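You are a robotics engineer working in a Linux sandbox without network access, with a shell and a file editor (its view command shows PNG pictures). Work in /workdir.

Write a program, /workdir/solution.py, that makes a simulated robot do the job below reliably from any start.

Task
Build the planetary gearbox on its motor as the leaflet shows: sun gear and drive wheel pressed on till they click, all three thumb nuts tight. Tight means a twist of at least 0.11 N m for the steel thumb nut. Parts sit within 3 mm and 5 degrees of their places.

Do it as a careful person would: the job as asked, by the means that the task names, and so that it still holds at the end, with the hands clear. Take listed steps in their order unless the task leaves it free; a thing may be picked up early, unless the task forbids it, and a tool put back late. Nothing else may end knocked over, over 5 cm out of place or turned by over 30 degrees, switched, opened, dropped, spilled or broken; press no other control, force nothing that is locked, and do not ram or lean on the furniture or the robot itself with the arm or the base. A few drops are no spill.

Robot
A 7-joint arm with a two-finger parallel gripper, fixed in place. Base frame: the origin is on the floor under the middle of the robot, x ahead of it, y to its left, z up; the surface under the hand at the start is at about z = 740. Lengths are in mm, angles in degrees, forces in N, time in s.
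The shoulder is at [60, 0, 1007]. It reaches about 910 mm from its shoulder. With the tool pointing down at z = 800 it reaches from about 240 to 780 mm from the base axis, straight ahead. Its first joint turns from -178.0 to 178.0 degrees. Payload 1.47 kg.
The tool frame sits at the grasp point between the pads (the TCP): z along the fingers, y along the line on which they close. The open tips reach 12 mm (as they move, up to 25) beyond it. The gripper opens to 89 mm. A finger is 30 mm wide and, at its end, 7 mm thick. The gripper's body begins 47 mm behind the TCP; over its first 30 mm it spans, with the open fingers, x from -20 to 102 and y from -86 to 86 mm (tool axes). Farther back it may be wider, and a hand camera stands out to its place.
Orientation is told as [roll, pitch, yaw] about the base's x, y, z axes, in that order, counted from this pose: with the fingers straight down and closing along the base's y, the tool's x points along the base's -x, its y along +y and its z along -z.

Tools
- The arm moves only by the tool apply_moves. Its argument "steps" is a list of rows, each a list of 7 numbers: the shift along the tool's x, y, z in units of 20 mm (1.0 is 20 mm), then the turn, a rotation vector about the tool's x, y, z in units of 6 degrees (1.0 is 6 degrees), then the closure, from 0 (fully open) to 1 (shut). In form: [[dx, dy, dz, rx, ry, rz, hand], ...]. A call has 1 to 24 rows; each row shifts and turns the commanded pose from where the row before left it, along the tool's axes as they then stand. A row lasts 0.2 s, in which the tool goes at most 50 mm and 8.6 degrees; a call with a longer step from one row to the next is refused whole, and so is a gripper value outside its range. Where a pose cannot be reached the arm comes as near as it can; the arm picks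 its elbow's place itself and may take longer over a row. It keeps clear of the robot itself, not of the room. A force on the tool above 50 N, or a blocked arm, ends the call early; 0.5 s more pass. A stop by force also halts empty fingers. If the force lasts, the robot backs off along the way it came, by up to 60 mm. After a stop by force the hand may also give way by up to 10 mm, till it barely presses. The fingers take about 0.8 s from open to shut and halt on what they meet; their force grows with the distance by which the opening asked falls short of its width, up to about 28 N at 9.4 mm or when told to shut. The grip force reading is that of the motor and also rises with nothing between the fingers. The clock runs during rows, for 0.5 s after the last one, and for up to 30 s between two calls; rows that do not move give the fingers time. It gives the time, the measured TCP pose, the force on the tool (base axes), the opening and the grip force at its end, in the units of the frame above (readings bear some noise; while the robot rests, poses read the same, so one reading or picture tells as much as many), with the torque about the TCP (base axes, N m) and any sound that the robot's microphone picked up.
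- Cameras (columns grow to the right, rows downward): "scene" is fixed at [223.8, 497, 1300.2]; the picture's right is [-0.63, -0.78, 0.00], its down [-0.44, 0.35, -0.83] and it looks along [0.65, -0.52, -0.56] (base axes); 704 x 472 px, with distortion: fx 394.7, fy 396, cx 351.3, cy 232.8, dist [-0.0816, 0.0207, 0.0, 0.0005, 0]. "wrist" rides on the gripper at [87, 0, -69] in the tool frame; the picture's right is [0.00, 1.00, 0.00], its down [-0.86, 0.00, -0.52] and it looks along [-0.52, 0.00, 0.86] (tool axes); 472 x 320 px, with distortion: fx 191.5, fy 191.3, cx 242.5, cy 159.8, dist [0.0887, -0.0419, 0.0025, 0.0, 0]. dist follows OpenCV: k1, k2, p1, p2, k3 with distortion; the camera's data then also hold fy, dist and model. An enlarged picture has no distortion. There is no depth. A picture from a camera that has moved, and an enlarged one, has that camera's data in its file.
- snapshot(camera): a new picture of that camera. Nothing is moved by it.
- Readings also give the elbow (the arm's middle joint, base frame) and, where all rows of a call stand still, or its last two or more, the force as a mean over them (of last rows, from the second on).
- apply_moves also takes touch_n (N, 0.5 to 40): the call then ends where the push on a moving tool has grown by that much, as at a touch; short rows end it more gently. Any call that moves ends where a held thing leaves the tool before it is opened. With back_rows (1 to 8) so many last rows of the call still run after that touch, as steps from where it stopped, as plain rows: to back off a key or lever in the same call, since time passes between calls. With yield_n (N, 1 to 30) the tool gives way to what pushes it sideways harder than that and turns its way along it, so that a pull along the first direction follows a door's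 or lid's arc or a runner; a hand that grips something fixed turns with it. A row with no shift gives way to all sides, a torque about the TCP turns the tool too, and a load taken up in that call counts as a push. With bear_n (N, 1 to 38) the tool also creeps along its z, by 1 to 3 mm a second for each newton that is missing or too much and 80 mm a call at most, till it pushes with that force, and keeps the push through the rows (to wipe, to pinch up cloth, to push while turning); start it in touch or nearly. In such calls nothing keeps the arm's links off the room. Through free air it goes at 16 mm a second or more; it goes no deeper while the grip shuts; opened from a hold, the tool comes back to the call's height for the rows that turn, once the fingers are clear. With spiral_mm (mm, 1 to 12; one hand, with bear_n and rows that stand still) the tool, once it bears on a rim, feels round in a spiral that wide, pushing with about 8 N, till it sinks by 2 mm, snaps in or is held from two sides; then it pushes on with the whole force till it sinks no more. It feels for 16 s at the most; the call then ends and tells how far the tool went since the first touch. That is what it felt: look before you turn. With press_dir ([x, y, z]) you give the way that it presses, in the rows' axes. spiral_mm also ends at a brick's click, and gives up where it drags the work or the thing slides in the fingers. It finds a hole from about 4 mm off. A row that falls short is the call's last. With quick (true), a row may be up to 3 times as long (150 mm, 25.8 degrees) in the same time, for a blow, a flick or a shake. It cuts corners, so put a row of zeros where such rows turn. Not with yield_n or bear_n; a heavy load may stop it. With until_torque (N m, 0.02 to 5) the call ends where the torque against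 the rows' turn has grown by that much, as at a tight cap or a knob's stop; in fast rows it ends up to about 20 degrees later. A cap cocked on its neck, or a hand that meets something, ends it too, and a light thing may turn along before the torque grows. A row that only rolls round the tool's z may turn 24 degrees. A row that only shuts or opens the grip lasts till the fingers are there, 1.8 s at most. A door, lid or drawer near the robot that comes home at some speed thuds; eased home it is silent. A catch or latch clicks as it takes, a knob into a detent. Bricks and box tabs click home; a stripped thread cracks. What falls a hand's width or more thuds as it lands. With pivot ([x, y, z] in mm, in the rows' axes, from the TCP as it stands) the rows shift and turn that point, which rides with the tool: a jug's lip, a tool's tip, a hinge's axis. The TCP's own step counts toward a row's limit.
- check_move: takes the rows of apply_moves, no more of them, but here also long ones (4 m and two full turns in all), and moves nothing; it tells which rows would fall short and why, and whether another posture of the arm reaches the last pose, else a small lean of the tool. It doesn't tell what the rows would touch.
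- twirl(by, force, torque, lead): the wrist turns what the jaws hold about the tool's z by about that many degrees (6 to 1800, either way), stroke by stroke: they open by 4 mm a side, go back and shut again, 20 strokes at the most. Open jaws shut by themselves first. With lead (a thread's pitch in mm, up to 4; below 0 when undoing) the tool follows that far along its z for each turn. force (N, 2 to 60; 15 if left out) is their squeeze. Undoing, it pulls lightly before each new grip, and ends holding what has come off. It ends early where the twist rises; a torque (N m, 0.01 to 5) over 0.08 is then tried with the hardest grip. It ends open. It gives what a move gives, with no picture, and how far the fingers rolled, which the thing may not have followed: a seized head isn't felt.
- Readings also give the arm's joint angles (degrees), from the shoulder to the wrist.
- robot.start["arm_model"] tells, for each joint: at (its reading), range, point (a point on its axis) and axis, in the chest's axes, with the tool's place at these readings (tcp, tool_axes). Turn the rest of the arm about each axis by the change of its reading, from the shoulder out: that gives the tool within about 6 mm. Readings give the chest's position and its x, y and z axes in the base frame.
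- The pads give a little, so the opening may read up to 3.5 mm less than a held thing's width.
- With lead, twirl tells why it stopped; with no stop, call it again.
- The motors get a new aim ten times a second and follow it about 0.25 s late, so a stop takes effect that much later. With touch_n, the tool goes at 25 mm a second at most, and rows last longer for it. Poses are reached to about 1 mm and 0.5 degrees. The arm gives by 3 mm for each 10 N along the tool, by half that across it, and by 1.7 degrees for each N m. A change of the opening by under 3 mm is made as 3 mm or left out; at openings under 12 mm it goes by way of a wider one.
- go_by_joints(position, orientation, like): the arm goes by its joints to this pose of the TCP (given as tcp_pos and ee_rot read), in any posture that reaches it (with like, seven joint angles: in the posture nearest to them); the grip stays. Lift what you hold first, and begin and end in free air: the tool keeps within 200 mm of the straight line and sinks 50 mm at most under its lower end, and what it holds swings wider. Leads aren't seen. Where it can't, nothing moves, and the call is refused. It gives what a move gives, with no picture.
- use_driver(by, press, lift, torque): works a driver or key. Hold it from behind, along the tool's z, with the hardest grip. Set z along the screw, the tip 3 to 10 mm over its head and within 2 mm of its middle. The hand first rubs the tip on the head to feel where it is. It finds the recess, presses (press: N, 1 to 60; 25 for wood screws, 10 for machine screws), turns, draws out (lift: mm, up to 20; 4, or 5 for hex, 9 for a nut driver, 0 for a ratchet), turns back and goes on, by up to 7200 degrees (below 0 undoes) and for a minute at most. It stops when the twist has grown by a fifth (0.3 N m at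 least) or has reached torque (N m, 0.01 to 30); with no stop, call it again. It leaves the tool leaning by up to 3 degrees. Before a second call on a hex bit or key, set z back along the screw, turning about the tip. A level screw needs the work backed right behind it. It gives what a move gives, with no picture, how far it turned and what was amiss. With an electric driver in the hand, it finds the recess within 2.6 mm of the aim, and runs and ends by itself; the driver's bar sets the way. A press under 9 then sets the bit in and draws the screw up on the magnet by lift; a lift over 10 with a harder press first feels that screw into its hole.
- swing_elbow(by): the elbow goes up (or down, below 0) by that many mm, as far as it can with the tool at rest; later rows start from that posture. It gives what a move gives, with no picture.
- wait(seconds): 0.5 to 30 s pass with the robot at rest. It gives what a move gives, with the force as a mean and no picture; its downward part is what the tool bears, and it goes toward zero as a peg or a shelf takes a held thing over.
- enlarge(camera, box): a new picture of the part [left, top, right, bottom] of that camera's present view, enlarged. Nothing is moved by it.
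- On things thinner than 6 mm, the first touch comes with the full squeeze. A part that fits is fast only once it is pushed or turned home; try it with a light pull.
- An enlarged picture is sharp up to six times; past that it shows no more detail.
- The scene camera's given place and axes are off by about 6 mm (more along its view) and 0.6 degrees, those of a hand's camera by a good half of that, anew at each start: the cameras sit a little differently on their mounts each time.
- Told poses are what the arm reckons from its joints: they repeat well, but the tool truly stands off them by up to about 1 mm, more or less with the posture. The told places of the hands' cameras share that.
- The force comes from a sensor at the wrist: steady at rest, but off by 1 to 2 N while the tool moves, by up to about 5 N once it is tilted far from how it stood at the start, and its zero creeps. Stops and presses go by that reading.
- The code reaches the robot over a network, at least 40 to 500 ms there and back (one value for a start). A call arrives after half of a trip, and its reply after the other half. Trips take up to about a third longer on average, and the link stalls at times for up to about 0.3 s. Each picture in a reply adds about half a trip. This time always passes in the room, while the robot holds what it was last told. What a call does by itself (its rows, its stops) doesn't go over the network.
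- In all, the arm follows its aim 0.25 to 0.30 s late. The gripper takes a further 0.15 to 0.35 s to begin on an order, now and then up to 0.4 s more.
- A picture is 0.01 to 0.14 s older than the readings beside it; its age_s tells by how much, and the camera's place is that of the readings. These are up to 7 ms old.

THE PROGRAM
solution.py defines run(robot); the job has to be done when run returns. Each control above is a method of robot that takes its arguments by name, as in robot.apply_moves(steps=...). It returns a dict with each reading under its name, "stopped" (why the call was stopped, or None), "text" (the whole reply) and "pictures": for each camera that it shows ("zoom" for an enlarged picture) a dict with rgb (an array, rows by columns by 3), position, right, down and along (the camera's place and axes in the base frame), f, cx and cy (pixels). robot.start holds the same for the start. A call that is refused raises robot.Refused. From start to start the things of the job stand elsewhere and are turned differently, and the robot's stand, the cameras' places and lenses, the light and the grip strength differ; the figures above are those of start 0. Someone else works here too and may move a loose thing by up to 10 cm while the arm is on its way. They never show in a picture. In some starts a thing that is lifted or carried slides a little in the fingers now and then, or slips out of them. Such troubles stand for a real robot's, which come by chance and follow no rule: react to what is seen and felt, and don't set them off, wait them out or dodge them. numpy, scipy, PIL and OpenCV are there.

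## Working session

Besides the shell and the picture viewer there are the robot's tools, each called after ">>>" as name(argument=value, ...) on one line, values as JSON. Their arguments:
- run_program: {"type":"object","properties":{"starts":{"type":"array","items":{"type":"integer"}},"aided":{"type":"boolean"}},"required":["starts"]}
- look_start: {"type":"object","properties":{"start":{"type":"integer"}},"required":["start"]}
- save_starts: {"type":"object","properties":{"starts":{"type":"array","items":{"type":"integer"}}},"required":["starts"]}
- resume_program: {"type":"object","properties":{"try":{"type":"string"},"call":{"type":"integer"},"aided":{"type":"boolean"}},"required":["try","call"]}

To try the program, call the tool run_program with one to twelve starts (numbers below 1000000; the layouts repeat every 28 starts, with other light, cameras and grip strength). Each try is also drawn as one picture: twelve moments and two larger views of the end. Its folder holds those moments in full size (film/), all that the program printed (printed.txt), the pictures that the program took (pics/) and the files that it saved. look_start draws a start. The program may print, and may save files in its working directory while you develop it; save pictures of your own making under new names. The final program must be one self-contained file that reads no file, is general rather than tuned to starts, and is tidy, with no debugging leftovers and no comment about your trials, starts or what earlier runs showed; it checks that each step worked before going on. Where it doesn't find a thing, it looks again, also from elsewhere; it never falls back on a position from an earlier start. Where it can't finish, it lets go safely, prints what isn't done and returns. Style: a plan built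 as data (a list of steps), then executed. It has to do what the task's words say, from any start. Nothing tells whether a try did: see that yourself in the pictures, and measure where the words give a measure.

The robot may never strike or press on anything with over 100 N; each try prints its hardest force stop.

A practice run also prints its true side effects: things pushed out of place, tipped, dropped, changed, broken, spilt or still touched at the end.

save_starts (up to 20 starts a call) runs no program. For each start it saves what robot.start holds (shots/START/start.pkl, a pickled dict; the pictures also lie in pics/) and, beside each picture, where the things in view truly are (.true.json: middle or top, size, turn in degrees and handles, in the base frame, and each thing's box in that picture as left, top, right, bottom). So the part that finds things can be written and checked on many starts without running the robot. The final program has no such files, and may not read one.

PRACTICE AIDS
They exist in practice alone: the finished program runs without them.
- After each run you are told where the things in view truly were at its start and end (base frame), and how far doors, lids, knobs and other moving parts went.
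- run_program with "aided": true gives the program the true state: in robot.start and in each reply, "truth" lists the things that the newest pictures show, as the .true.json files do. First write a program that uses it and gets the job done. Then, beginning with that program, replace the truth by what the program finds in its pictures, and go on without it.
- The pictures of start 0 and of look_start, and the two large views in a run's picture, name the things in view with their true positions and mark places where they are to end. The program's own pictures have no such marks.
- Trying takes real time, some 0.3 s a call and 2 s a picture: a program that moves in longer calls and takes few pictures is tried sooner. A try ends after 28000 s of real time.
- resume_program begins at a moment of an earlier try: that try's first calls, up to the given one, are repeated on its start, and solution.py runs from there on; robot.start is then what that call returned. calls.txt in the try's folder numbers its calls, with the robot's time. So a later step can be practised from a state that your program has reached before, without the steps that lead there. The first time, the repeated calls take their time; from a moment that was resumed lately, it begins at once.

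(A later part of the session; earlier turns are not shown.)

>>> run_program(starts=[214,215,216,217,218,221,223,224,225,226,227,228], aided=true)

```text
start 214: the program ran to its end; ended at 329 s after 223 calls; force stops 1, the hardest at 50 N; side effects: none; picture: runs/026_start214/film.png
truly, at the start (base frame, mm): planet carrier middle [565.0, 30.0, 754.0], turned 95.0 degrees; planet gear middle [646.0, 304.0, 749.0], turned 109.0 degrees; planet gear middle [525.0, -52.0, 749.0], turned 175.0 degrees; planet gear middle [542.0, 127.0, 749.0], turned -70.0 degrees; ring gear middle [732.0, -233.0, 754.0], turned 14.0 degrees; output carrier middle [606.0, -239.0, 758.0], turned -66.0 degrees; gearbox cover middle [593.0, -354.0, 747.0], turned -168.0 degrees; output bearing middle [591.0, -121.0, 743.0], turned -56.0 degrees; sun gear middle [570.0, -36.0, 745.0], turned -89.0 degrees; steel thumb nut middle [744.0, -105.0, 748.0], turned 60.0 degrees; steel thumb nut middle [738.0, 89.0, 748.0], turned 54.0 degrees; steel thumb nut middle [805.0, 16.0, 748.0], turned 179.0 degrees; filament drive wheel middle [756.0, -62.0, 749.0], turned 120.0 degrees
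truly, at the end (base frame, mm): planet carrier middle [647.0, -50.0, 802.0], turned 30.0 degrees; planet gear middle [525.0, -52.0, 749.0], turned 175.0 degrees; planet gear middle [542.0, 127.0, 749.0], turned -70.0 degrees; ring gear middle [732.0, -233.0, 754.0], turned 14.0 degrees; output carrier middle [606.0, -239.0, 758.0], turned -66.0 degrees; gearbox cover middle [593.0, -354.0, 747.0], turned -168.0 degrees; output bearing middle [591.0, -121.0, 743.0], turned -56.0 degrees; sun gear middle [655.0, -52.0, 801.0], turned 90.0 degrees; steel thumb nut middle [744.0, -105.0, 748.0], turned 60.0 degrees; steel thumb nut middle [738.0, 89.0, 748.0], turned 54.0 degrees; steel thumb nut middle [805.0, 16.0, 748.0], turned 179.0 degrees; filament drive wheel middle [756.0, -62.0, 749.0], turned 120.0 degrees; leaflet middle [978.0, 28.0, 873.0], turned -83.0 degrees
DROP sun gear [('[2 0 78]', 39)]
NOGRASP sun gear [62 -216 -39] 90
TROUBLE Trouble('the arm was stopped on its way: stopped in row 18: the force on the tool passed its limit a

start 215: the program ran to its end; ended at 996 s after 474 calls; force stops 1, the hardest at 56 N; side effects: gb ring is still touched; gb nut1 is still touched; picture: runs/026_start215/film.png
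truly, at the start (base frame, mm): planet carrier middle [683.0, 215.0, 754.0], turned -150.0 degrees; planet gear middle [663.0, -62.0, 749.0], turned 26.0 degrees; planet gear middle [637.0, -19.0, 749.0], turned -120.0 degrees; planet gear middle [777.0, 315.0, 749.0], turned -138.0 degrees; ring gear middle [519.0, 46.0, 754.0], turned 115.0 degrees; output carrier middle [746.0, -142.0, 758.0], turned 35.0 degrees; gearbox cover middle [780.0, 27.0, 747.0], turned -162.0 degrees; output bearing middle [518.0, -149.0, 743.0], turned -43.0 degrees; sun gear middle [621.0, 374.0, 745.0], turned 62.0 degrees; steel thumb nut middle [719.0, 297.0, 748.0], turned 100.0 degrees; steel thumb nut middle [600.0, -78.0, 748.0], turned -91.0 degrees; steel thumb nut middle [770.0, 200.0, 748.0], turned 165.0 degrees; filament drive wheel middle [599.0, -152.0, 749.0], turned -37.0 degrees
truly, at the end (base frame, mm): ring gear middle [644.0, 94.0, 802.0], turned 150.0 degrees; gearbox cover middle [643.0, 94.0, 824.0], turned 150.0 degrees; output bearing middle [647.0, 100.0, 829.0], turned -15.0 degrees; steel thumb nut middle [629.0, 131.0, 830.0], turned 68.0 degrees; steel thumb nut middle [665.0, 141.0, 794.0], turned 80.0 degrees; steel thumb nut middle [682.0, 100.0, 830.0], turned 132.0 degrees; filament drive wheel middle [599.0, -152.0, 749.0], turned -37.0 degrees; leaflet middle [958.0, 125.0, 873.0], turned -89.0 degrees
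FORCE seat planet carrier r 0
DROP planet carrier [('[-0 -0 62]', 0)]
ATSEAT planet carrier [0.1 -0.3 -0.5] 3 q 0.88
ATSEAT planet carrier [0.2 -0.2 -0.1] 3 q 0.85
FORCE seat planet gear r 16
DROP planet gear [('[15 1 61]', 0)]
ATSEAT planet gear [0.1 -0.4 -0.6] 1 q 0.87
ATSEAT planet gear [0.1 -0.5 -0.4] 1 q 0.86
FORCE seat planet gear r 15
DROP planet gear []
ATSEAT planet gear [-0.1 -0.4 -0.4] 1 q 0.84
ATSEAT planet gear [-0.0 -0.6 -0.2] 1 q 0.83
SLID ring gear
DROP steel thumb nut [('[68 79 8]', 180)]
ATSEAT steel thumb nut None
TROUBLE Trouble('the arm was stopped on its way: stopped in row 6: the force on the tool passed its limit at

start 216: the program ran to its end; ended at 2222 s after 658 calls; force stops 0; side effects: none; picture: runs/026_start216/film.png
truly, at the start (base frame, mm): planet carrier middle [740.0, 42.0, 754.0], turned -29.0 degrees; planet gear middle [789.0, -27.0, 749.0], turned -93.0 degrees; planet gear middle [858.0, 68.0, 749.0], turned -6.0 degrees; planet gear middle [624.0, -150.0, 749.0], turned -177.0 degrees; ring gear middle [807.0, -344.0, 754.0], turned -54.0 degrees; output carrier middle [675.0, -328.0, 758.0], turned 29.0 degrees; gearbox cover middle [519.0, -262.0, 747.0], turned 131.0 degrees; output bearing middle [722.0, -163.0, 743.0], turned -82.0 degrees; steel thumb nut middle [673.0, 133.0, 748.0], turned -122.0 degrees; steel thumb nut middle [771.0, 101.0, 748.0], turned -30.0 degrees; steel thumb nut middle [521.0, 2.0, 748.0], turned -132.0 degrees; filament drive wheel middle [663.0, -154.0, 749.0], turned 118.0 degrees
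truly, at the end (base frame, mm): planet carrier middle [697.0, -50.0, 802.0], turned -90.0 degrees; planet gear middle [691.0, -66.0, 820.0], turned -167.0 degrees; planet gear middle [690.0, -37.0, 801.0], turned -47.0 degrees; planet gear middle [712.0, -50.0, 801.0], turned -166.0 degrees; ring gear middle [807.0, -344.0, 754.0], turned -54.0 degrees; output carrier middle [675.0, -328.0, 758.0], turned 29.0 degrees; gearbox cover middle [519.0, -262.0, 747.0], turned 131.0 degrees; output bearing middle [722.0, -163.0, 743.0], turned -82.0 degrees; sun gear middle [697.0, -50.0, 797.0], turned 29.0 degrees; steel thumb nut middle [673.0, 133.0, 748.0], turned -122.0 degrees; steel thumb nut middle [771.0, 101.0, 748.0], turned -30.0 degrees; steel thumb nut middle [521.0, 2.0, 748.0], turned -132.0 degrees; filament drive wheel middle [663.0, -154.0, 749.0], turned 118.0 degrees; leaflet middle [1007.0, -82.0, 873.0], turned -92.0 degrees
DROP planet gear [('[-162 34 9]', 0)]
ATSEAT planet gear None
DROP planet gear [('[-64 41 9]', 90)]
ATSEAT planet gear None
TURNED planet gear -84
FORCE seat planet gear r 16
DROP planet gear [('[-6 -16 80]', 26)]
ATSEAT planet gear None
NOGRASP planet gear [-31 -15 -35] 110
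NOGRASP planet gear [-15 35 -34] 90
NOGRASP planet gear [-11 -28 -34] 90
TROUBLE Trouble('the planet gear could not be taken')

start 217: the program ran to its end; ended at 647 s after 541 calls; force stops 0; side effects: none; picture: runs/026_start217/film.png
truly, at the start (base frame, mm): planet carrier middle [426.0, 116.0, 754.0], turned 12.0 degrees; planet gear middle [502.0, 360.0, 749.0], turned 87.0 degrees; planet gear middle [461.0, 249.0, 749.0], turned -164.0 degrees; planet gear middle [511.0, 290.0, 749.0], turned 39.0 degrees; ring gear middle [509.0, -252.0, 754.0], turned -80.0 degrees; output carrier middle [741.0, 88.0, 758.0], turned 23.0 degrees; gearbox cover middle [620.0, -106.0, 747.0], turned -2.0 degrees; output bearing middle [481.0, -36.0, 743.0], turned -50.0 degrees; sun gear middle [503.0, 52.0, 745.0], turned -174.0 degrees; steel thumb nut middle [761.0, -144.0, 748.0], turned -174.0 degrees; steel thumb nut middle [586.0, 238.0, 748.0], turned -38.0 degrees; steel thumb nut middle [572.0, -37.0, 748.0], turned -169.0 degrees; filament drive wheel middle [701.0, -228.0, 749.0], turned 11.0 degrees
truly, at the end (base frame, mm): planet gear middle [589.0, 63.0, 801.0], turned 17.0 degrees; ring gear middle [597.0, 54.0, 814.0], turned -53.0 degrees; output carrier middle [741.0, 88.0, 758.0], turned 23.0 degrees; gearbox cover middle [620.0, -106.0, 747.0], turned -2.0 degrees; output bearing middle [481.0, -36.0, 743.0], turned -50.0 degrees; steel thumb nut middle [761.0, -144.0, 748.0], turned -174.0 degrees; steel thumb nut middle [586.0, 238.0, 748.0], turned -38.0 degrees; steel thumb nut middle [572.0, -37.0, 748.0], turned -169.0 degrees; filament drive wheel middle [701.0, -228.0, 749.0], turned 11.0 degrees
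FORCE seat planet gear r 15
DROP planet gear [('[15 -0 61]', 0)]
ATSEAT planet gear [-0.4 -0.2 -0.1] -5 q 0.89
ATSEAT planet gear [-0.1 0.0 0.4] -5 q 0.88
SLID ring gear
FORCE seat ring gear r 0
DROP ring gear [('[0 4 74]', 22)]
ATSEAT ring gear None
TROUBLE Trouble('no ring gear was found')

start 218: the program ran to its end; ended at 1040 s after 538 calls; force stops 0; side effects: none; picture: runs/026_start218/film.png
truly, at the start (base frame, mm): planet carrier middle [661.0, -342.0, 754.0], turned 54.0 degrees; planet gear middle [460.0, -294.0, 749.0], turned -160.0 degrees; planet gear middle [551.0, -310.0, 749.0], turned -164.0 degrees; planet gear middle [407.0, -404.0, 749.0], turned -132.0 degrees; ring gear middle [355.0, -301.0, 754.0], turned -31.0 degrees; output carrier middle [300.0, -448.0, 758.0], turned -109.0 degrees; gearbox cover middle [494.0, -617.0, 747.0], turned -119.0 degrees; output bearing middle [330.0, -576.0, 743.0], turned -109.0 degrees; sun gear middle [605.0, -443.0, 745.0], turned 164.0 degrees; steel thumb nut middle [396.0, -609.0, 748.0], turned -18.0 degrees; steel thumb nut middle [589.0, -362.0, 748.0], turned -167.0 degrees; steel thumb nut middle [526.0, -343.0, 748.0], turned -123.0 degrees; filament drive wheel middle [616.0, -530.0, 749.0], turned -97.0 degrees
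truly, at the end (base frame, mm): ring gear middle [495.0, -415.0, 802.0], turned -15.0 degrees; output carrier middle [493.0, -422.0, 828.0], turned -133.0 degrees; gearbox cover middle [498.0, -428.0, 824.0], turned -135.0 degrees; output bearing middle [493.0, -423.0, 829.0], turned -96.0 degrees; steel thumb nut middle [458.0, -431.0, 830.0], turned -24.0 degrees; steel thumb nut middle [502.0, -388.0, 830.0], turned 161.0 degrees; steel thumb nut middle [518.0, -447.0, 830.0], turned 150.0 degrees; filament drive wheel middle [493.0, -422.0, 842.0], turned -98.0 degrees
MISSED sun gear
FORCE seat planet gear r 15
DROP planet gear [('[10 -11 61]', 0)]
ATSEAT planet gear [-0.3 0.3 -0.3] 2 q 0.86
ATSEAT planet gear [-0.1 0.2 -0.2] 2 q 0.88
FORCE seat gearbox cover r 0
DROP gearbox cover [('[6 -5 84]', 0)]
ATSEAT gearbox cover [0.2 -0.1 0.1] -0 q 0.69
ATSEAT gearbox cover [0.4 -0.3 0.2] -0 q 0.72
FORCE seat steel thumb nut r 36
DROP steel thumb nut [('[25 -25 96]', 0)]
ATSEAT steel thumb nut [0.2 -0.2 6.2] 0 q 0.90
done

start 221: the program ran to its end; ended at 949 s after 506 calls; force stops 0; side effects: none; picture: runs/026_start221/film.png
truly, at the start (base frame, mm): planet carrier middle [690.0, 247.0, 754.0], turned -146.0 degrees; planet gear middle [759.0, 98.0, 749.0], turned 60.0 degrees; planet gear middle [607.0, 275.0, 749.0], turned 162.0 degrees; planet gear middle [515.0, 85.0, 749.0], turned 135.0 degrees; ring gear middle [504.0, -120.0, 754.0], turned 133.0 degrees; output carrier middle [713.0, -82.0, 758.0], turned 74.0 degrees; gearbox cover middle [673.0, -185.0, 747.0], turned 158.0 degrees; output bearing middle [582.0, -249.0, 743.0], turned 83.0 degrees; sun gear middle [659.0, -48.0, 745.0], turned 128.0 degrees;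 steel thumb nut middle [720.0, 121.0, 748.0], turned 173.0 degrees; steel thumb nut middle [556.0, 292.0, 748.0], turned 23.0 degrees; steel thumb nut middle [603.0, 18.0, 748.0], turned -115.0 degrees; filament drive wheel middle [468.0, -23.0, 749.0], turned 85.0 degrees; lift motor middle [542.0, -435.0, 770.0], turned -84.0 degrees; motor strap middle [557.0, -355.0, 744.0], turned -95.0 degrees; shaft coupler middle [642.0, -335.0, 752.0], turned 90.0 degrees
truly, at the end (base frame, mm): ring gear middle [593.0, 94.0, 802.0], turned 150.0 degrees; gearbox cover middle [594.0, 93.0, 824.0], turned 150.0 degrees; output bearing middle [597.0, 100.0, 829.0], turned 136.0 degrees; steel thumb nut middle [579.0, 69.0, 830.0], turned 106.0 degrees; steel thumb nut middle [579.0, 131.0, 830.0], turned -11.0 degrees; steel thumb nut middle [632.0, 100.0, 830.0], turned -72.0 degrees; filament drive wheel middle [598.0, 100.0, 842.0], turned 91.0 degrees; leaflet middle [909.0, 118.0, 873.0], turned -92.0 degrees
FORCE seat planet gear r 15
DROP planet gear [('[-8 -13 61]', 0)]
ATSEAT planet gear [0.1 -0.3 -0.3] -1 q 0.84
ATSEAT planet gear [-0.1 -0.3 -0.8] -1 q 0.86
FORCE seat ring gear r 0
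DROP ring gear [('[-4 -6 63]', 0)]
ATSEAT ring gear [-0.1 0.1 -0.1] 0 q 0.83
ATSEAT ring gear [-0.2 0.0 -0.3] -0 q 0.83
DROP output carrier [('[69 -88 18]', 0)]
SLID gearbox cover
DROP output bearing [('[11 -248 3]', 0)]
FORCE seat drive wheel r 0
DROP drive wheel [('[1 -0 103]', 0)]
ATSEAT drive wheel [0.5 -0.1 0.7] 0 q 0.89
done

start 223: the program ran to its end; ended at 1198 s after 568 calls; force stops 0; side effects: none; picture: runs/026_start223/film.png
truly, at the start (base frame, mm): planet carrier middle [714.0, 402.0, 754.0], turned -101.0 degrees; planet gear middle [497.0, 290.0, 749.0], turned -133.0 degrees; planet gear middle [531.0, 189.0, 749.0], turned -85.0 degrees; planet gear middle [675.0, 304.0, 749.0], turned -153.0 degrees; ring gear middle [754.0, -112.0, 754.0], turned 153.0 degrees; output carrier middle [698.0, 73.0, 758.0], turned 78.0 degrees; gearbox cover middle [462.0, 86.0, 747.0], turned -117.0 degrees; output bearing middle [542.0, 46.0, 743.0], turned 18.0 degrees; sun gear middle [703.0, 215.0, 745.0], turned 75.0 degrees; steel thumb nut middle [495.0, -23.0, 748.0], turned -147.0 degrees; steel thumb nut middle [735.0, 306.0, 748.0], turned 148.0 degrees; steel thumb nut middle [661.0, 262.0, 748.0], turned -170.0 degrees; filament drive wheel middle [698.0, 164.0, 749.0], turned -23.0 degrees; motor strap middle [557.0, -355.0, 744.0], turned -95.0 degrees; shaft coupler middle [642.0, -335.0, 752.0], turned 90.0 degrees
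truly, at the end (base frame, mm): ring gear middle [594.0, 94.0, 802.0], turned 150.0 degrees; output carrier middle [597.0, 100.0, 828.0], turned 149.0 degrees; gearbox cover middle [605.0, 101.0, 824.0], turned -90.0 degrees; output bearing middle [597.0, 100.0, 829.0], turned 163.0 degrees; steel thumb nut middle [632.0, 100.0, 830.0], turned -149.0 degrees; steel thumb nut middle [579.0, 69.0, 830.0], turned 113.0 degrees; steel thumb nut middle [579.0, 131.0, 830.0], turned 158.0 degrees; filament drive wheel middle [597.0, 100.0, 842.0], turned -68.0 degrees; leaflet middle [914.0, 202.0, 873.0], turned -90.0 degrees
FORCE seat sun gear r 0
DROP sun gear [('[-0 -0 58]', 0)]
ATSEAT sun gear [0.0 0.4 1.2] 13 q 0.97
DROP sun gear [('[-3 69 5]', 0)]
TURNED sun gear -72
TURNED sun gear -84
TURNED sun gear -72
TURNED sun gear -72
TURNED sun gear -84
DROP planet gear [('[-68 82 9]', 0)]
ATSEAT planet gear None
FORCE seat planet gear r 15
DROP planet gear [('[-8 -12 61]', 0)]
ATSEAT planet gear [0.0 0.4 -0.1] -3 q 0.88
ATSEAT planet gear [-0.1 0.4 -0.2] -4 q 0.85
DROP ring gear [('[-39 164 15]', 0)]
done

start 224: the program ran to its end; ended at 1043 s after 554 calls; force stops 0; side effects: none; picture: runs/026_start224/film.png
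truly, at the start (base frame, mm): planet carrier middle [519.0, 34.0, 754.0], turned 100.0 degrees; planet gear middle [629.0, 332.0, 749.0], turned -78.0 degrees; planet gear middle [476.0, 116.0, 749.0], turned 72.0 degrees; planet gear middle [561.0, 358.0, 749.0], turned 107.0 degrees; ring gear middle [596.0, -66.0, 754.0], turned 119.0 degrees; output carrier middle [369.0, -157.0, 758.0], turned 166.0 degrees; gearbox cover middle [428.0, -29.0, 747.0], turned 62.0 degrees; output bearing middle [422.0, 150.0, 743.0], turned 154.0 degrees; sun gear middle [708.0, 19.0, 745.0], turned 3.0 degrees; steel thumb nut middle [540.0, 211.0, 748.0], turned -110.0 degrees; steel thumb nut middle [557.0, 272.0, 748.0], turned -137.0 degrees; steel thumb nut middle [715.0, 70.0, 748.0], turned -172.0 degrees; filament drive wheel middle [756.0, -67.0, 749.0], turned 127.0 degrees; leaflet middle [901.0, 5.0, 873.0], turned -89.0 degrees
truly, at the end (base frame, mm): ring gear middle [593.0, 94.0, 802.0], turned 150.0 degrees; output carrier middle [597.0, 100.0, 828.0], turned 158.0 degrees; gearbox cover middle [593.0, 107.0, 824.0], turned 30.0 degrees; output bearing middle [597.0, 100.0, 829.0], turned 138.0 degrees; steel thumb nut middle [632.0, 100.0, 830.0], turned -140.0 degrees; steel thumb nut middle [579.0, 131.0, 830.0], turned -173.0 degrees; steel thumb nut middle [579.0, 69.0, 830.0], turned -46.0 degrees; filament drive wheel middle [597.0, 100.0, 842.0], turned -165.0 degrees; leaflet middle [901.0, 5.0, 873.0], turned -89.0 degrees
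FORCE seat planet gear r 15
DROP planet gear [('[16 2 80]', 13)]
ATSEAT planet gear [2.3 2.9 18.5] 9 q 0.57
DROP planet gear [('[-94 -202 9]', 0)]
ATSEAT planet gear [0.0 -0.1 -0.4] 3 q 0.86
DROP steel thumb nut [('[89 -26 8]', 70)]
ATSEAT steel thumb nut None
FORCE seat steel thumb nut r 36
DROP steel thumb nut [('[-18 31 96]', 0), ('[89 -26 8]', 70)]
ATSEAT steel thumb nut [-0.1 0.1 6.0] 0 q 0.89
TURNED steel thumb nut -34
TURNED steel thumb nut 70
done

start 225: the program ran to its end; ended at 839 s after 519 calls; force stops 0; side effects: gb planet2 is still touched; picture: runs/026_start225/film.png
truly, at the start (base frame, mm): planet carrier middle [384.0, 313.0, 754.0], turned 56.0 degrees; planet gear middle [724.0, 22.0, 749.0], turned 135.0 degrees; planet gear middle [641.0, 315.0, 749.0], turned -103.0 degrees; planet gear middle [696.0, 194.0, 749.0], turned -134.0 degrees; ring gear middle [524.0, 254.0, 754.0], turned -83.0 degrees; output carrier middle [442.0, -94.0, 758.0], turned -98.0 degrees; gearbox cover middle [635.0, -77.0, 747.0], turned 30.0 degrees; output bearing middle [418.0, 26.0, 743.0], turned 31.0 degrees; sun gear middle [507.0, 184.0, 745.0], turned 174.0 degrees; steel thumb nut middle [580.0, 8.0, 748.0], turned -132.0 degrees; steel thumb nut middle [570.0, 352.0, 748.0], turned 156.0 degrees; steel thumb nut middle [671.0, 112.0, 748.0], turned -79.0 degrees; filament drive wheel middle [684.0, -233.0, 749.0], turned -108.0 degrees
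truly, at the end (base frame, mm): planet carrier middle [597.0, 100.0, 802.0], turned 23.0 degrees; planet gear middle [611.0, 98.0, 801.0], turned 60.0 degrees; planet gear middle [641.0, 315.0, 749.0], turned -103.0 degrees; planet gear middle [612.0, 98.0, 868.0], turned 154.0 degrees; ring gear middle [472.0, 207.0, 755.0], turned -85.0 degrees; output carrier middle [442.0, -94.0, 758.0], turned -98.0 degrees; gearbox cover middle [635.0, -77.0, 747.0], turned 30.0 degrees; output bearing middle [418.0, 26.0, 743.0], turned 31.0 degrees; sun gear middle [597.0, 100.0, 797.0], turned -119.0 degrees; steel thumb nut middle [580.0, 8.0, 748.0], turned -132.0 degrees; steel thumb nut middle [570.0, 352.0, 748.0], turned 156.0 degrees; steel thumb nut middle [671.0, 112.0, 748.0], turned -79.0 degrees; filament drive wheel middle [684.0, -233.0, 749.0], turned -108.0 degrees; leaflet middle [865.0, 54.0, 873.0], turned -89.0 degrees
FORCE seat planet gear r 15
DROP planet gear [('[12 1 80]', 19)]
ATSEAT planet gear None
ATSEAT planet gear [-0.1 0.3 17.3] -5 q 0.88
TAKEBACK planet gear
MISSED planet gear
ATSEAT planet gear [-0.2 -0.4 17.6] -1 q 0.90
ATSEAT planet gear [-0.7 0.0 17.2] 2 q 0.90
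TAKEBACK planet gear
MISSED planet gear
ATSEAT planet gear [-0.6 0.1 17.4] 2 q 0.90
ATSEAT planet gear [-0.2 0.1 17.5] 0 q 0.91
TAKEBACK planet gear
MISSED planet gear
ATSEAT planet gear [-0.1 -0.4 17.8] 2 q 0.89
ATSEAT planet gear [-0.2 0.5 17.6] 3 q 0.91
TAKEBACK planet gear
MISSED planet gear
ATSEAT planet gear [-0.2 -0.4 17.6] 3 q 0.90
ATSEAT planet gear [-0.0 0.2 17.7] -0 q 0.91
TAKEBACK planet gear
MISSED planet gear
ATSEAT planet gear [-0.0 -0.4 17.8] -0 q 0.92
ATSEAT planet gear [-0.2 0.1 17.7] 1 q 0.94
TAKEBACK planet gear
MISSED planet gear
ATSEAT planet gear [-0.2 0.4 17.4] -0 q 0.91
ATSEAT planet gear [-0.1 0.1 17.6] 4 q 0.92
TAKEBACK planet gear
MISSED planet gear
ATSEAT planet gear [-0.4 -0.4 17.4] 4 q 0.91
TROUBLE Trouble('the planet gear would not go in')

start 226: the program ran to its end; ended at 835 s after 406 calls; force stops 1, the hardest at 50 N; side effects: gearbox leaflet is still touched; picture: runs/026_start226/film.png
truly, at the start (base frame, mm): planet carrier middle [430.0, 31.0, 754.0], turned 92.0 degrees; planet gear middle [584.0, 332.0, 749.0], turned -20.0 degrees; planet gear middle [746.0, 277.0, 749.0], turned -137.0 degrees; planet gear middle [486.0, 359.0, 749.0], turned -70.0 degrees; ring gear middle [561.0, -78.0, 754.0], turned 75.0 degrees; output carrier middle [682.0, -28.0, 758.0], turned -70.0 degrees; gearbox cover middle [575.0, 247.0, 747.0], turned 173.0 degrees; output bearing middle [588.0, 0.0, 743.0], turned -92.0 degrees; sun gear middle [458.0, 247.0, 745.0], turned -112.0 degrees; steel thumb nut middle [697.0, 243.0, 748.0], turned -95.0 degrees; steel thumb nut middle [716.0, 138.0, 748.0], turned 24.0 degrees; steel thumb nut middle [734.0, 219.0, 748.0], turned -29.0 degrees; filament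 drive wheel middle [466.0, -99.0, 749.0], turned -174.0 degrees
truly, at the end (base frame, mm): ring gear middle [593.0, 106.0, 802.0], turned 30.0 degrees; output carrier middle [597.0, 100.0, 828.0], turned -91.0 degrees; gearbox cover middle [594.0, 94.0, 824.0], turned 150.0 degrees; output bearing middle [597.0, 100.0, 829.0], turned -43.0 degrees; steel thumb nut middle [632.0, 100.0, 830.0], turned -152.0 degrees; steel thumb nut middle [579.0, 131.0, 830.0], turned -32.0 degrees; steel thumb nut middle [734.0, 219.0, 748.0], turned -29.0 degrees; filament drive wheel middle [466.0, -99.0, 749.0], turned -174.0 degrees; leaflet middle [920.0, 153.0, 873.0], turned -81.0 degrees; jog knob middle [712.0, -345.0, 748.0], turned 90.0 degrees; shaft coupler middle [642.0, -335.0, 752.0], turned 90.0 degrees
FORCE seat steel thumb nut r 35
DROP steel thumb nut [('[36 -1 96]', 0)]
ATSEAT steel thumb nut [0.0 -0.0 6.3] 0 q 0.91
FORCE seat steel thumb nut r 35
DROP steel thumb nut [('[-17 30 96]', 0)]
ATSEAT steel thumb nut [-0.0 -0.0 6.2] 0 q 0.89
TROUBLE Trouble('the arm was stopped on its way: stopped in row 15: the force on the tool passed its limit a

start 227: the program ran to its end; ended at 1049 s after 554 calls; force stops 0; side effects: none; picture: runs/026_start227/film.png
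truly, at the start (base frame, mm): planet carrier middle [647.0, 119.0, 754.0], turned -177.0 degrees; planet gear middle [626.0, 4.0, 749.0], turned -73.0 degrees; planet gear middle [874.0, 186.0, 749.0], turned -57.0 degrees; planet gear middle [693.0, -165.0, 749.0], turned -153.0 degrees; ring gear middle [507.0, -73.0, 754.0], turned -178.0 degrees; output carrier middle [757.0, 52.0, 758.0], turned 94.0 degrees; gearbox cover middle [834.0, -92.0, 747.0], turned 2.0 degrees; output bearing middle [675.0, -228.0, 743.0], turned 18.0 degrees; sun gear middle [678.0, 64.0, 745.0], turned 34.0 degrees; steel thumb nut middle [581.0, -22.0, 748.0], turned -9.0 degrees; steel thumb nut middle [815.0, 114.0, 748.0], turned -17.0 degrees; steel thumb nut middle [573.0, -93.0, 748.0], turned -120.0 degrees; filament drive wheel middle [672.0, -284.0, 749.0], turned 147.0 degrees
truly, at the end (base frame, mm): ring gear middle [694.0, -57.0, 802.0], turned 150.0 degrees; output carrier middle [697.0, -50.0, 828.0], turned 30.0 degrees; gearbox cover middle [693.0, -44.0, 824.0], turned 30.0 degrees; output bearing middle [698.0, -50.0, 829.0], turned 34.0 degrees; steel thumb nut middle [733.0, -50.0, 830.0], turned -56.0 degrees; steel thumb nut middle [679.0, -81.0, 830.0], turned -66.0 degrees; steel thumb nut middle [679.0, -19.0, 830.0], turned -125.0 degrees; filament drive wheel middle [697.0, -50.0, 842.0], turned 172.0 degrees
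FORCE seat planet gear r 15
DROP planet gear [('[15 1 61]', 0)]
ATSEAT planet gear [-0.3 -0.5 0.2] 1 q 0.86
ATSEAT planet gear [-0.4 -0.4 -0.3] 0 q 0.87
FORCE seat planet gear r 15
DROP planet gear [('[-8 14 61]', 0)]
ATSEAT planet gear [-0.2 -0.3 -0.2] 3 q 0.85
ATSEAT planet gear [-0.2 -0.2 -0.2] 3 q 0.85
FORCE seat planet gear r 15
DROP planet gear [('[-94 -35 11]', 103)]
ATSEAT planet gear None
TURNED planet gear 50
TURNED planet gear 73
done

start 228: the program ran to its end; ended at 945 s after 492 calls; force stops 0; side effects: none; picture: runs/026_start228/film.png
truly, at the start (base frame, mm): planet carrier middle [730.0, 188.0, 754.0], turned -143.0 degrees; planet gear middle [481.0, 89.0, 749.0], turned 124.0 degrees; planet gear middle [702.0, 122.0, 749.0], turned 37.0 degrees; planet gear middle [594.0, 10.0, 749.0], turned -8.0 degrees; ring gear middle [371.0, 51.0, 754.0], turned 102.0 degrees; output carrier middle [520.0, -26.0, 758.0], turned 33.0 degrees; gearbox cover middle [710.0, 33.0, 747.0], turned -31.0 degrees; output bearing middle [623.0, -163.0, 743.0], turned -158.0 degrees; sun gear middle [491.0, 157.0, 745.0], turned 114.0 degrees; steel thumb nut middle [572.0, 276.0, 748.0], turned -128.0 degrees; steel thumb nut middle [470.0, 29.0, 748.0], turned -19.0 degrees; steel thumb nut middle [351.0, 273.0, 748.0], turned 58.0 degrees; filament drive wheel middle [492.0, -112.0, 749.0], turned 109.0 degrees
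truly, at the end (base frame, mm): ring gear middle [594.0, 144.0, 802.0], turned 150.0 degrees; output carrier middle [597.0, 150.0, 828.0], turned 26.0 degrees; gearbox cover middle [605.0, 151.0, 824.0], turned -90.0 degrees; output bearing middle [597.0, 150.0, 829.0], turned -154.0 degrees; steel thumb nut middle [579.0, 119.0, 830.0], turned -161.0 degrees; steel thumb nut middle [579.0, 181.0, 830.0], turned -14.0 degrees; steel thumb nut middle [632.0, 150.0, 830.0], turned 13.0 degrees; filament drive wheel middle [597.0, 150.0, 842.0], turned 139.0 degrees; leaflet middle [890.0, 74.0, 873.0], turned -90.0 degrees
DROP sun gear [('[-109 15 5]', 0)]
ATSEAT sun gear None
ATSEAT ring gear [0.4 0.0 0.5] -0 q 0.81
FORCE seat output bearing r 0
DROP output bearing [('[1 -1 90]', 0)]
ATSEAT output bearing [-0.1 0.1 0.0] -0 q 0.89
FORCE seat steel thumb nut r 36
DROP steel thumb nut [('[-17 30 96]', 0)]
ATSEAT steel thumb nut [-0.1 0.0 5.7] -0 q 0.84
done
```

```bash
cd /workdir; tail -32 runs/026_start226/log.txt | cut -c1-200 | grep -v "^  File\|^    \|^TRUTH" ; grep THING runs/026_start226/log.txt | tr '\n' ';'
```

```text
#401 t827 mv5  P[578.1 131.6 901.2] R[0.1 0.1 152.7] F[0.3 0.1 -0.3] T[0.01 0.05 -0.01] w21.6 g0.1 J3 -9  
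#402 t829 mv1  P[578.2 131.7 901.0] R[0.1 0.1 152.7] F[0.3 -0.1 -0.3] T[0.04 0.06 -0.02] w59.5 g0.0 J3 -9  
   fit steel thumb nut v[403] [578.80 131.10 822.39] yaw -15.1 lean 0 q 0.83 n 74 d[0.00 -0.19 0.57] -0.0
SHOWS steel thumb nut True
=== CHECKPOINT 11 after call 403
STEP 11 steel thumb nut
GRASP steel thumb nut False tilt 42 swing 0 wrist -0
#404 t834 mv17  P[901.1 -0.0 895.8] R[-0.5 42.3 179.6] F[-0.5 -0.2 1.6] T[0.03 -0.01 -0.02] w26.8 g0.1 J3 1 STOP row 15: the force on the tool passed its limit at 50 N (the readings are from after the
Traceback (most recent call last):
gb.Trouble: the arm was stopped on its way: stopped in row 15: the force on the tool passed its limit at 50 N (the readings are from after the stop); the commanded pose is now the measured one

THING motor [596.5 100.5 787.9] 0.56;THING ring gear [566.5 -79.6 740.1] 0.89;THING gearbox cover [574.1 253.4 740.1] 0.76;THING planet carrier [427.8 30.6 740.1] 0.78;THING output bearing [585.8 0.1 740.1] 0.84;THING sun gear [456.5 246.5 740.1] 0.84;THING planet gear [484.6 359.0 740.1] 0.69;THING output carrier [679.2 -27.8 740.1] 0.88;THING planet gear [743.2 275.9 740.1] 0.64;THING planet gear [582.2 331.6 740.1] 0.67;THING steel thumb nut [713.4 136.9 740.1] 0.62;THING steel thumb nut [731.8 217.1 740.1] 0.51;THING steel thumb nut [694.3 241.6 740.1] 0.63;THING steel thumb nut [906.3 1.4 740.1] 0.55;THING drive wheel [464.5 -98.1 740.1] 0.91;
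```

View /workdir/runs/026_start226/film.png

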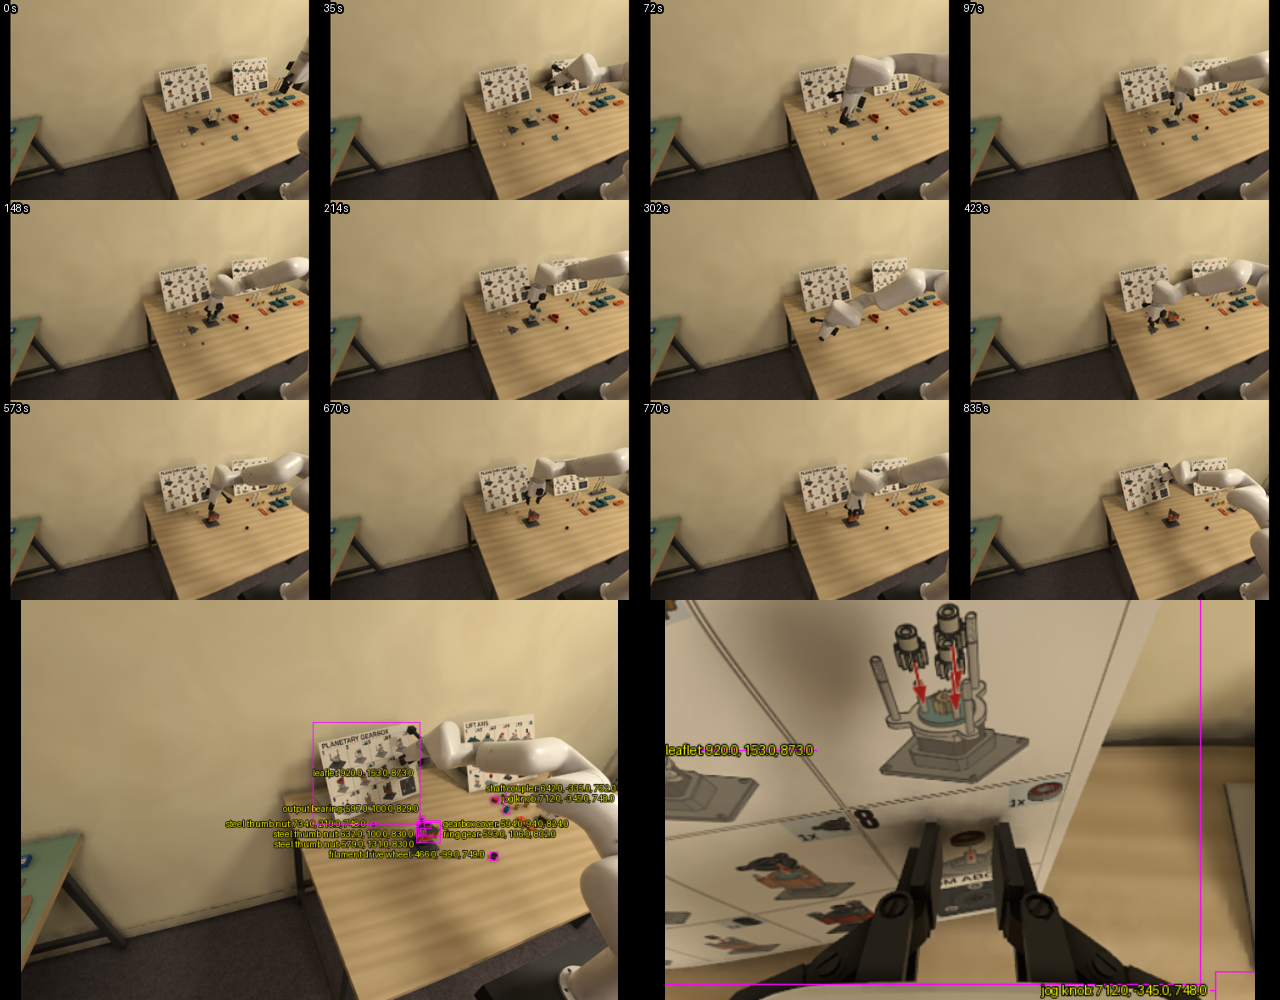

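```bash
cd /workdir; grep -A200 "^DROP steel" runs/026_start215/log.txt | cut -c1-170 | grep -v "^  File\|^    \|^TRUTH\|search" | tail -32; echo =====; grep -B8 -A200 "^DROP sun" runs/026_start214/log.txt | cut -c1-170 | grep -v "^  File\|^    \|^TRUTH\|search\|^#[0-9]* t[0-9]* mv[1-5] " | (head -12; echo ...; tail -14)
```

```text
#448 t934 mv15 {'until_torque': 0.07} P[628.8 130.5 859.0] R[-0.2 -0.2 42.6] F[-0.4 0.3 -0.7] T[0.03 -0.06 -0.01] w16.6 g27.9 J3 -21  
#449 t935 mv1  P[628.8 130.5 859.0] R[-0.2 -0.2 42.8] F[-0.5 0.0 -0.9] T[0.01 -0.04 0.00] w21.8 g0.1 J3 -21  
#450 t939 mv14  P[629.1 131.3 859.0] R[0.0 -0.1 -17.1] F[-0.4 -0.3 -0.5] T[0.03 -0.05 0.00] w21.8 g0.0 J3 31  
#451 t941 mv1  P[629.1 130.9 859.1] R[0.0 -0.1 -17.2] F[-0.4 -0.4 -0.4] T[0.01 0.00 -0.01] w16.6 g28.4 J3 30  
#452 t946 mv15 {'until_torque': 0.07} P[629.0 130.8 858.0] R[0.0 -0.2 42.9] F[0.1 0.4 -0.5] T[0.02 0.03 -0.02] w16.6 g28.2 J3 -21  
#453 t948 mv1  P[629.0 130.8 858.0] R[0.0 -0.2 42.8] F[0.1 -0.2 -0.6] T[0.00 0.03 0.00] w21.8 g0.0 J3 -21  
#454 t952 mv14  P[628.9 131.3 857.9] R[0.1 0.0 -17.2] F[-0.3 -0.4 -0.8] T[0.06 -0.04 0.00] w21.8 g0.0 J3 31  
#455 t953 mv1  P[629.0 131.1 858.2] R[0.1 -0.1 -17.3] F[-0.5 -0.8 -0.7] T[0.04 -0.02 0.00] w16.6 g27.7 J3 31  
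#456 t957 mv15 {'until_torque': 0.07} P[628.8 131.4 857.6] R[-0.3 0.1 128.0] F[-1.2 1.2 0.4] T[0.05 -0.05 0.00] w16.6 g27.8 J3 -6 STOP row 13: the torque grew by the amou
#457 t959 mv1  P[629.8 130.2 857.7] R[-0.3 0.0 127.9] F[-0.9 0.6 -0.3] T[0.06 -0.01 0.01] w22.1 g0.1 J3 -6  
#458 t960 mv4  P[629.9 130.3 857.7] R[0.3 0.2 -166.8] F[0.3 -0.3 -0.5] T[0.02 0.06 0.01] w22.1 g0.1 J3 4  
#459 t962 mv1  P[629.3 130.7 857.2] R[0.0 -0.3 -166.8] F[-0.4 0.3 -0.5] T[0.09 0.06 0.04] w16.6 g27.9 J3 5  
#460 t967 mv24 {'until_torque': 0.16} P[629.7 130.5 857.2] R[-0.3 0.2 165.5] F[-1.5 1.0 -0.7] T[0.07 -0.06 -0.05] w16.6 g27.8 J3 0 STOP row 10: the torque grew by the amo
#461 t968 mv3  P[630.2 130.4 857.3] R[-0.4 0.2 159.5] F[-0.5 0.2 -0.6] T[0.05 -0.06 0.12] w16.6 g27.6 J3 -1  
#462 t970 mv2  P[630.2 130.4 857.3] R[-0.4 0.2 159.4] F[-0.5 -0.2 -0.5] T[0.05 -0.07 0.00] w22.1 g0.0 J3 -1  
#463 t972 mv5  P[629.1 130.4 901.6] R[-0.4 0.2 159.4] F[-0.5 0.0 -0.7] T[-0.01 -0.06 0.01] w22.1 g0.0 J3 -1  
#464 t974 mv1  P[629.3 130.7 902.8] R[-0.4 0.2 159.4] F[-0.4 0.0 -0.7] T[-0.03 -0.02 0.00] w60.2 g0.0 J3 -1  
   fit steel thumb nut v[465] [629.36 130.79 822.06] yaw -15.1 lean 0 q 0.82 n 74 d[0.00 -0.14 0.14] -0.0
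SHOWS steel thumb nut True
=== CHECKPOINT 11 after call 465
STEP 11 steel thumb nut
GRASP steel thumb nut False tilt 50 swing -72 wrist -56
#466 t978 mv15  P[706.2 186.3 812.2] R[-0.1 50.0 140.1] F[-1.9 -1.6 -1.3] T[0.04 -0.29 0.25] w26.9 g0.0 J3 -24  
CONFIRM steel thumb nut True True [714.4 179.9 748.4] lean 180 to 179 true [715.0, 179.0, 748.0] 180 26.0
#468 t985 mv11 {'touch_n': 4} P[706.5 186.8 767.9] R[0.5 50.3 140.4] F[-2.7 -2.1 0.8] T[0.08 -0.28 0.27] w26.9 g0.1 J3 -25  
#469 t986 mv3 {'touch_n': 4} P[706.5 186.9 767.8] R[0.4 50.3 140.3] F[-2.9 -2.3 2.9] T[0.09 -0.30 0.28] w26.9 g0.0 J3 -25  
#470 t988 mv2  P[707.3 188.5 767.8] R[0.3 50.0 140.4] F[-1.3 -1.2 2.4] T[0.14 -0.35 0.29] w16.6 g27.8 J3 -24  
#471 t992 mv24  P[705.2 186.3 811.7] R[0.1 -11.5 -172.8] F[0.0 -0.5 -0.7] T[0.04 0.03 -0.01] w16.6 g28.3 J3 16  {'out of reach, approached as far as the arm can': 'row 15
#472 t994 mv15  P[675.0 140.8 814.9] R[-2.5 -8.5 -175.8] F[3.6 2.3 -2.7] T[0.13 -0.01 0.04] w16.6 g27.8 J3 13 STOP row 6: the force on the tool passed its limit at 56 N (
Traceback (most recent call last):
gb.Trouble: the arm was stopped on its way: stopped in row 6: the force on the tool passed its limit at 56 N (the readings are from after the stop); the commanded pose is

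=====
#113 t140 mv12 {'touch_n': 4} P[657.6 -47.5 833.3] R[-0.2 0.1 -179.7] F[-0.3 0.0 1.0] T[-0.01 -0.02 0.01] w16.8 g22.1 J3 -0 STOP row 8: touch 
#114 t143 mv12 {'bear_n': 24.0} P[661.6 -50.1 817.0] R[-0.1 0.4 -179.8] F[-3.6 -1.0 16.4] T[-0.01 0.40 0.02] w16.8 g20.5 J3 -1  
DROP sun gear from motor 12 z 91
DROP sun gear [('[2 0 78]', 39)]
#120 t151 mv8  P[608.6 -46.0 929.6] R[0.0 14.8 175.1] F[-0.5 0.1 0.4] T[-0.01 -0.01 0.01] w88.9 g0.1 J3 -1  
NOTE sun gear False [726.9 -208.0 748.7] lean 90 q 0.61
NOTE sun gear False [726.9 -208.0 748.7] lean 90 q 0.61
#135 t177 mv8  P[538.1 -39.6 999.9] R[0.2 -0.2 175.1] F[-1.1 -0.1 0.5] T[0.02 -0.05 0.00] w88.9 g0.1 J3 -1  
#146 t194 mv9  P[608.1 -45.9 999.0] R[0.0 30.8 175.0] F[-0.2 0.1 0.4] T[0.00 -0.03 0.01] w88.9 g0.2 J3 -1  
NOTE sun gear False [727.3 -209.2 748.7] lean 90 q 0.55
#163 t226 mv14  P[462.6 -373.0 1000.5] R[0.1 30.8 137.4] F[-0.5 -0.0 0.2] T[0.00 0.00 0.02] w88.9 g0.1 J3 -20  
NOTE sun gear True [708.7 -265.8 748.7] lean 90 q 0.53
...
```

```bash
cd /workdir; grep "^#47[12]" runs/026_start215/log.txt | cut -c1-700; echo; grep -A400 "^STEP 1 " runs/026_start214/log.txt | cut -c1-190 | grep -v "^  File\|^    \|^TRUTH" | head -32;  echo ...; tail -22 runs/026_start214/log.txt | cut -c1-190 | grep -v "^  File\|^    \|^TRUTH"
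```

```text
#471 t992 mv24  P[705.2 186.3 811.7] R[0.1 -11.5 -172.8] F[0.0 -0.5 -0.7] T[0.04 0.03 -0.01] w16.6 g28.3 J3 16  {'out of reach, approached as far as the arm can': 'row 15 (row 15: the arm is stretched; short by 1.0 mm and 6.0 degrees)'}
#472 t994 mv15  P[675.0 140.8 814.9] R[-2.5 -8.5 -175.8] F[3.6 2.3 -2.7] T[0.13 -0.01 0.04] w16.6 g27.8 J3 13 STOP row 6: the force on the tool passed its limit at 56 N (the readings are from after the stop) 

STEP 1 sun gear
GRASP sun gear True tilt 0 swing 0 wrist -144
#96 t97 mv24  P[559.7 -43.1 896.7] R[0.2 -0.3 31.4] F[-0.5 -0.8 0.4] T[0.12 -0.06 0.01] w27.7 g0.0 J3 -24  
#97 t99 mv4  P[559.2 -42.7 811.4] R[0.2 -0.3 31.4] F[-0.6 0.0 0.4] T[-0.01 -0.07 0.01] w27.7 g0.0 J3 -22  
   search sun gear v[98] [569.82 -35.73 740.12] yaw 1.5 lean 0 q 0.94 n 159
CONFIRM sun gear True True [569.8 -35.7 745.1] lean 0 to -124 true [570.0, -36.0, 745.0] 0 -89.0
#99 t102 mv11 {'touch_n': 4} P[560.3 -42.0 766.0] R[-0.1 0.1 31.4] F[-0.1 -0.2 0.4] T[0.03 -0.01 0.00] w27.7 g0.1 J3 -20  
#100 t103 mv2  P[560.3 -42.0 766.0] R[-0.1 0.1 31.4] F[-0.4 -0.2 0.5] T[0.03 -0.04 0.01] w17.2 g27.1 J3 -20  
   fit sun gear v[101] [569.91 -35.71 740.12] yaw 1.6 lean 0 q 0.86 n 146 d[0.05 0.09 -0.00] 0.1
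GRIP sun gear [-11.62 0.06 26.37] q 0.86 true [-0.2 -0.0 0.4] tilt 0
#102 t109 mv24  P[653.5 -49.8 867.5] R[0.2 0.0 171.8] F[0.2 -0.1 0.0] T[0.00 0.02 0.00] w17.2 g27.2 J3 -2  
#103 t110 mv3  P[658.2 -51.0 867.3] R[-0.3 0.2 179.6] F[-0.4 -0.1 -0.2] T[0.04 -0.06 0.01] w17.2 g27.0 J3 -1  
   fit sun gear v[104] [646.52 -50.37 840.85] yaw 149.2 lean 0 q 0.96 n 146 d[-0.15 0.05 -0.00] -0.6
HELD sun gear [-11.77 0.01 26.37] q 0.96 true [0.5 0.8 0.1] tilt 0
   fit motor v[105] [646.97 -49.83 787.92] yaw -0.2 lean 0 q 0.86 n 255 d[0.01 0.28 -0.00] -0.1
#106 t112 mv5  P[658.6 -50.2 835.7] R[0.2 0.1 -179.9] F[-0.4 -0.5 -0.2] T[0.07 -0.05 0.01] w17.2 g26.9 J3 -1  
#107 t115 mv13 {'touch_n': 5} P[658.5 -50.3 827.6] R[0.2 0.0 -179.9] F[-0.6 0.2 0.2] T[0.00 -0.02 0.00] w17.2 g27.1 J3 -1 STOP row 9: touch 
GAP sun gear 8.81
#108 t132 mv6 {'bear_n': 8, 'spiral_mm': 2.5} P[660.0 -49.5 817.1] R[0.7 0.0 -179.5] F[-0.7 -0.6 7.7] T[-0.09 0.10 0.06] w17.2 g26.5 J3 -1  {'the tool went since the first touch': [1.3, 0.6,
#109 t134 mv2  P[660.0 -49.5 817.3] R[0.7 0.0 -179.5] F[-0.4 -0.0 0.3] T[0.00 -0.04 0.01] w22.2 g0.2 J3 -1  
#110 t136 mv3  P[657.5 -46.2 823.9] R[0.8 -0.4 -179.6] F[0.0 -3.6 -0.7] T[-0.04 -0.07 0.05] w22.6 g2.3 J3 -1  
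#111 t137 mv1  P[658.1 -49.5 823.6] R[0.7 -0.3 -179.8] F[-0.5 -5.2 0.1] T[-0.12 -0.04 0.07] w16.8 g21.7 J3 -1  
#112 t138 mv3  P[657.6 -47.3 840.4] R[-0.2 0.1 -179.7] F[-0.6 -0.1 0.0] T[0.00 -0.08 0.00] w16.8 g21.3 J3 -0  
#113 t140 mv12 {'touch_n': 4} P[657.6 -47.5 833.3] R[-0.2 0.1 -179.7] F[-0.3 0.0 1.0] T[-0.01 -0.02 0.01] w16.8 g22.1 J3 -0 STOP row 8: touch 
#114 t143 mv12 {'bear_n': 24.0} P[661.6 -50.1 817.0] R[-0.1 0.4 -179.8] F[-3.6 -1.0 16.4] T[-0.01 0.40 0.02] w16.8 g20.5 J3 -1  
#115 t145 mv4  P[657.1 -47.2 824.3] R[-0.2 0.0 -179.2] F[0.0 -0.3 0.0] T[0.03 0.01 0.01] w16.8 g21.1 J3 -0  
#116 t146 mv2  P[658.9 -50.5 830.7] R[-0.2 0.0 -179.3] F[-0.3 0.0 -0.1] T[-0.01 -0.03 0.01] w16.8 g20.8 J3 -0  
DROP sun gear from motor 12 z 91
DROP sun gear [('[2 0 78]', 39)]
#118 t147 mv2  P[658.8 -50.4 830.6] R[-0.2 0.0 -179.3] F[-0.3 -0.0 0.1] T[0.00 -0.02 0.00] w22.6 g0.1 J3 -0  
#119 t149 mv5  P[658.8 -50.4 876.1] R[-0.2 0.0 -179.3] F[-0.1 0.0 0.0] T[-0.01 -0.01 0.00] w22.6 g0.2 J3 -0  
#120 t151 mv8  P[608.6 -46.0 929.6] R[0.0 14.8 175.1] F[-0.5 0.1 0.4] T[-0.01 -0.01 0.01] w88.9 g0.1 J3 -1  
...
gb.Trouble: the arm was stopped on its way: stopped in row 18: the force on the tool passed its limit at 50 N (the readings are from after the stop); the commanded pose is now the measured o
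```

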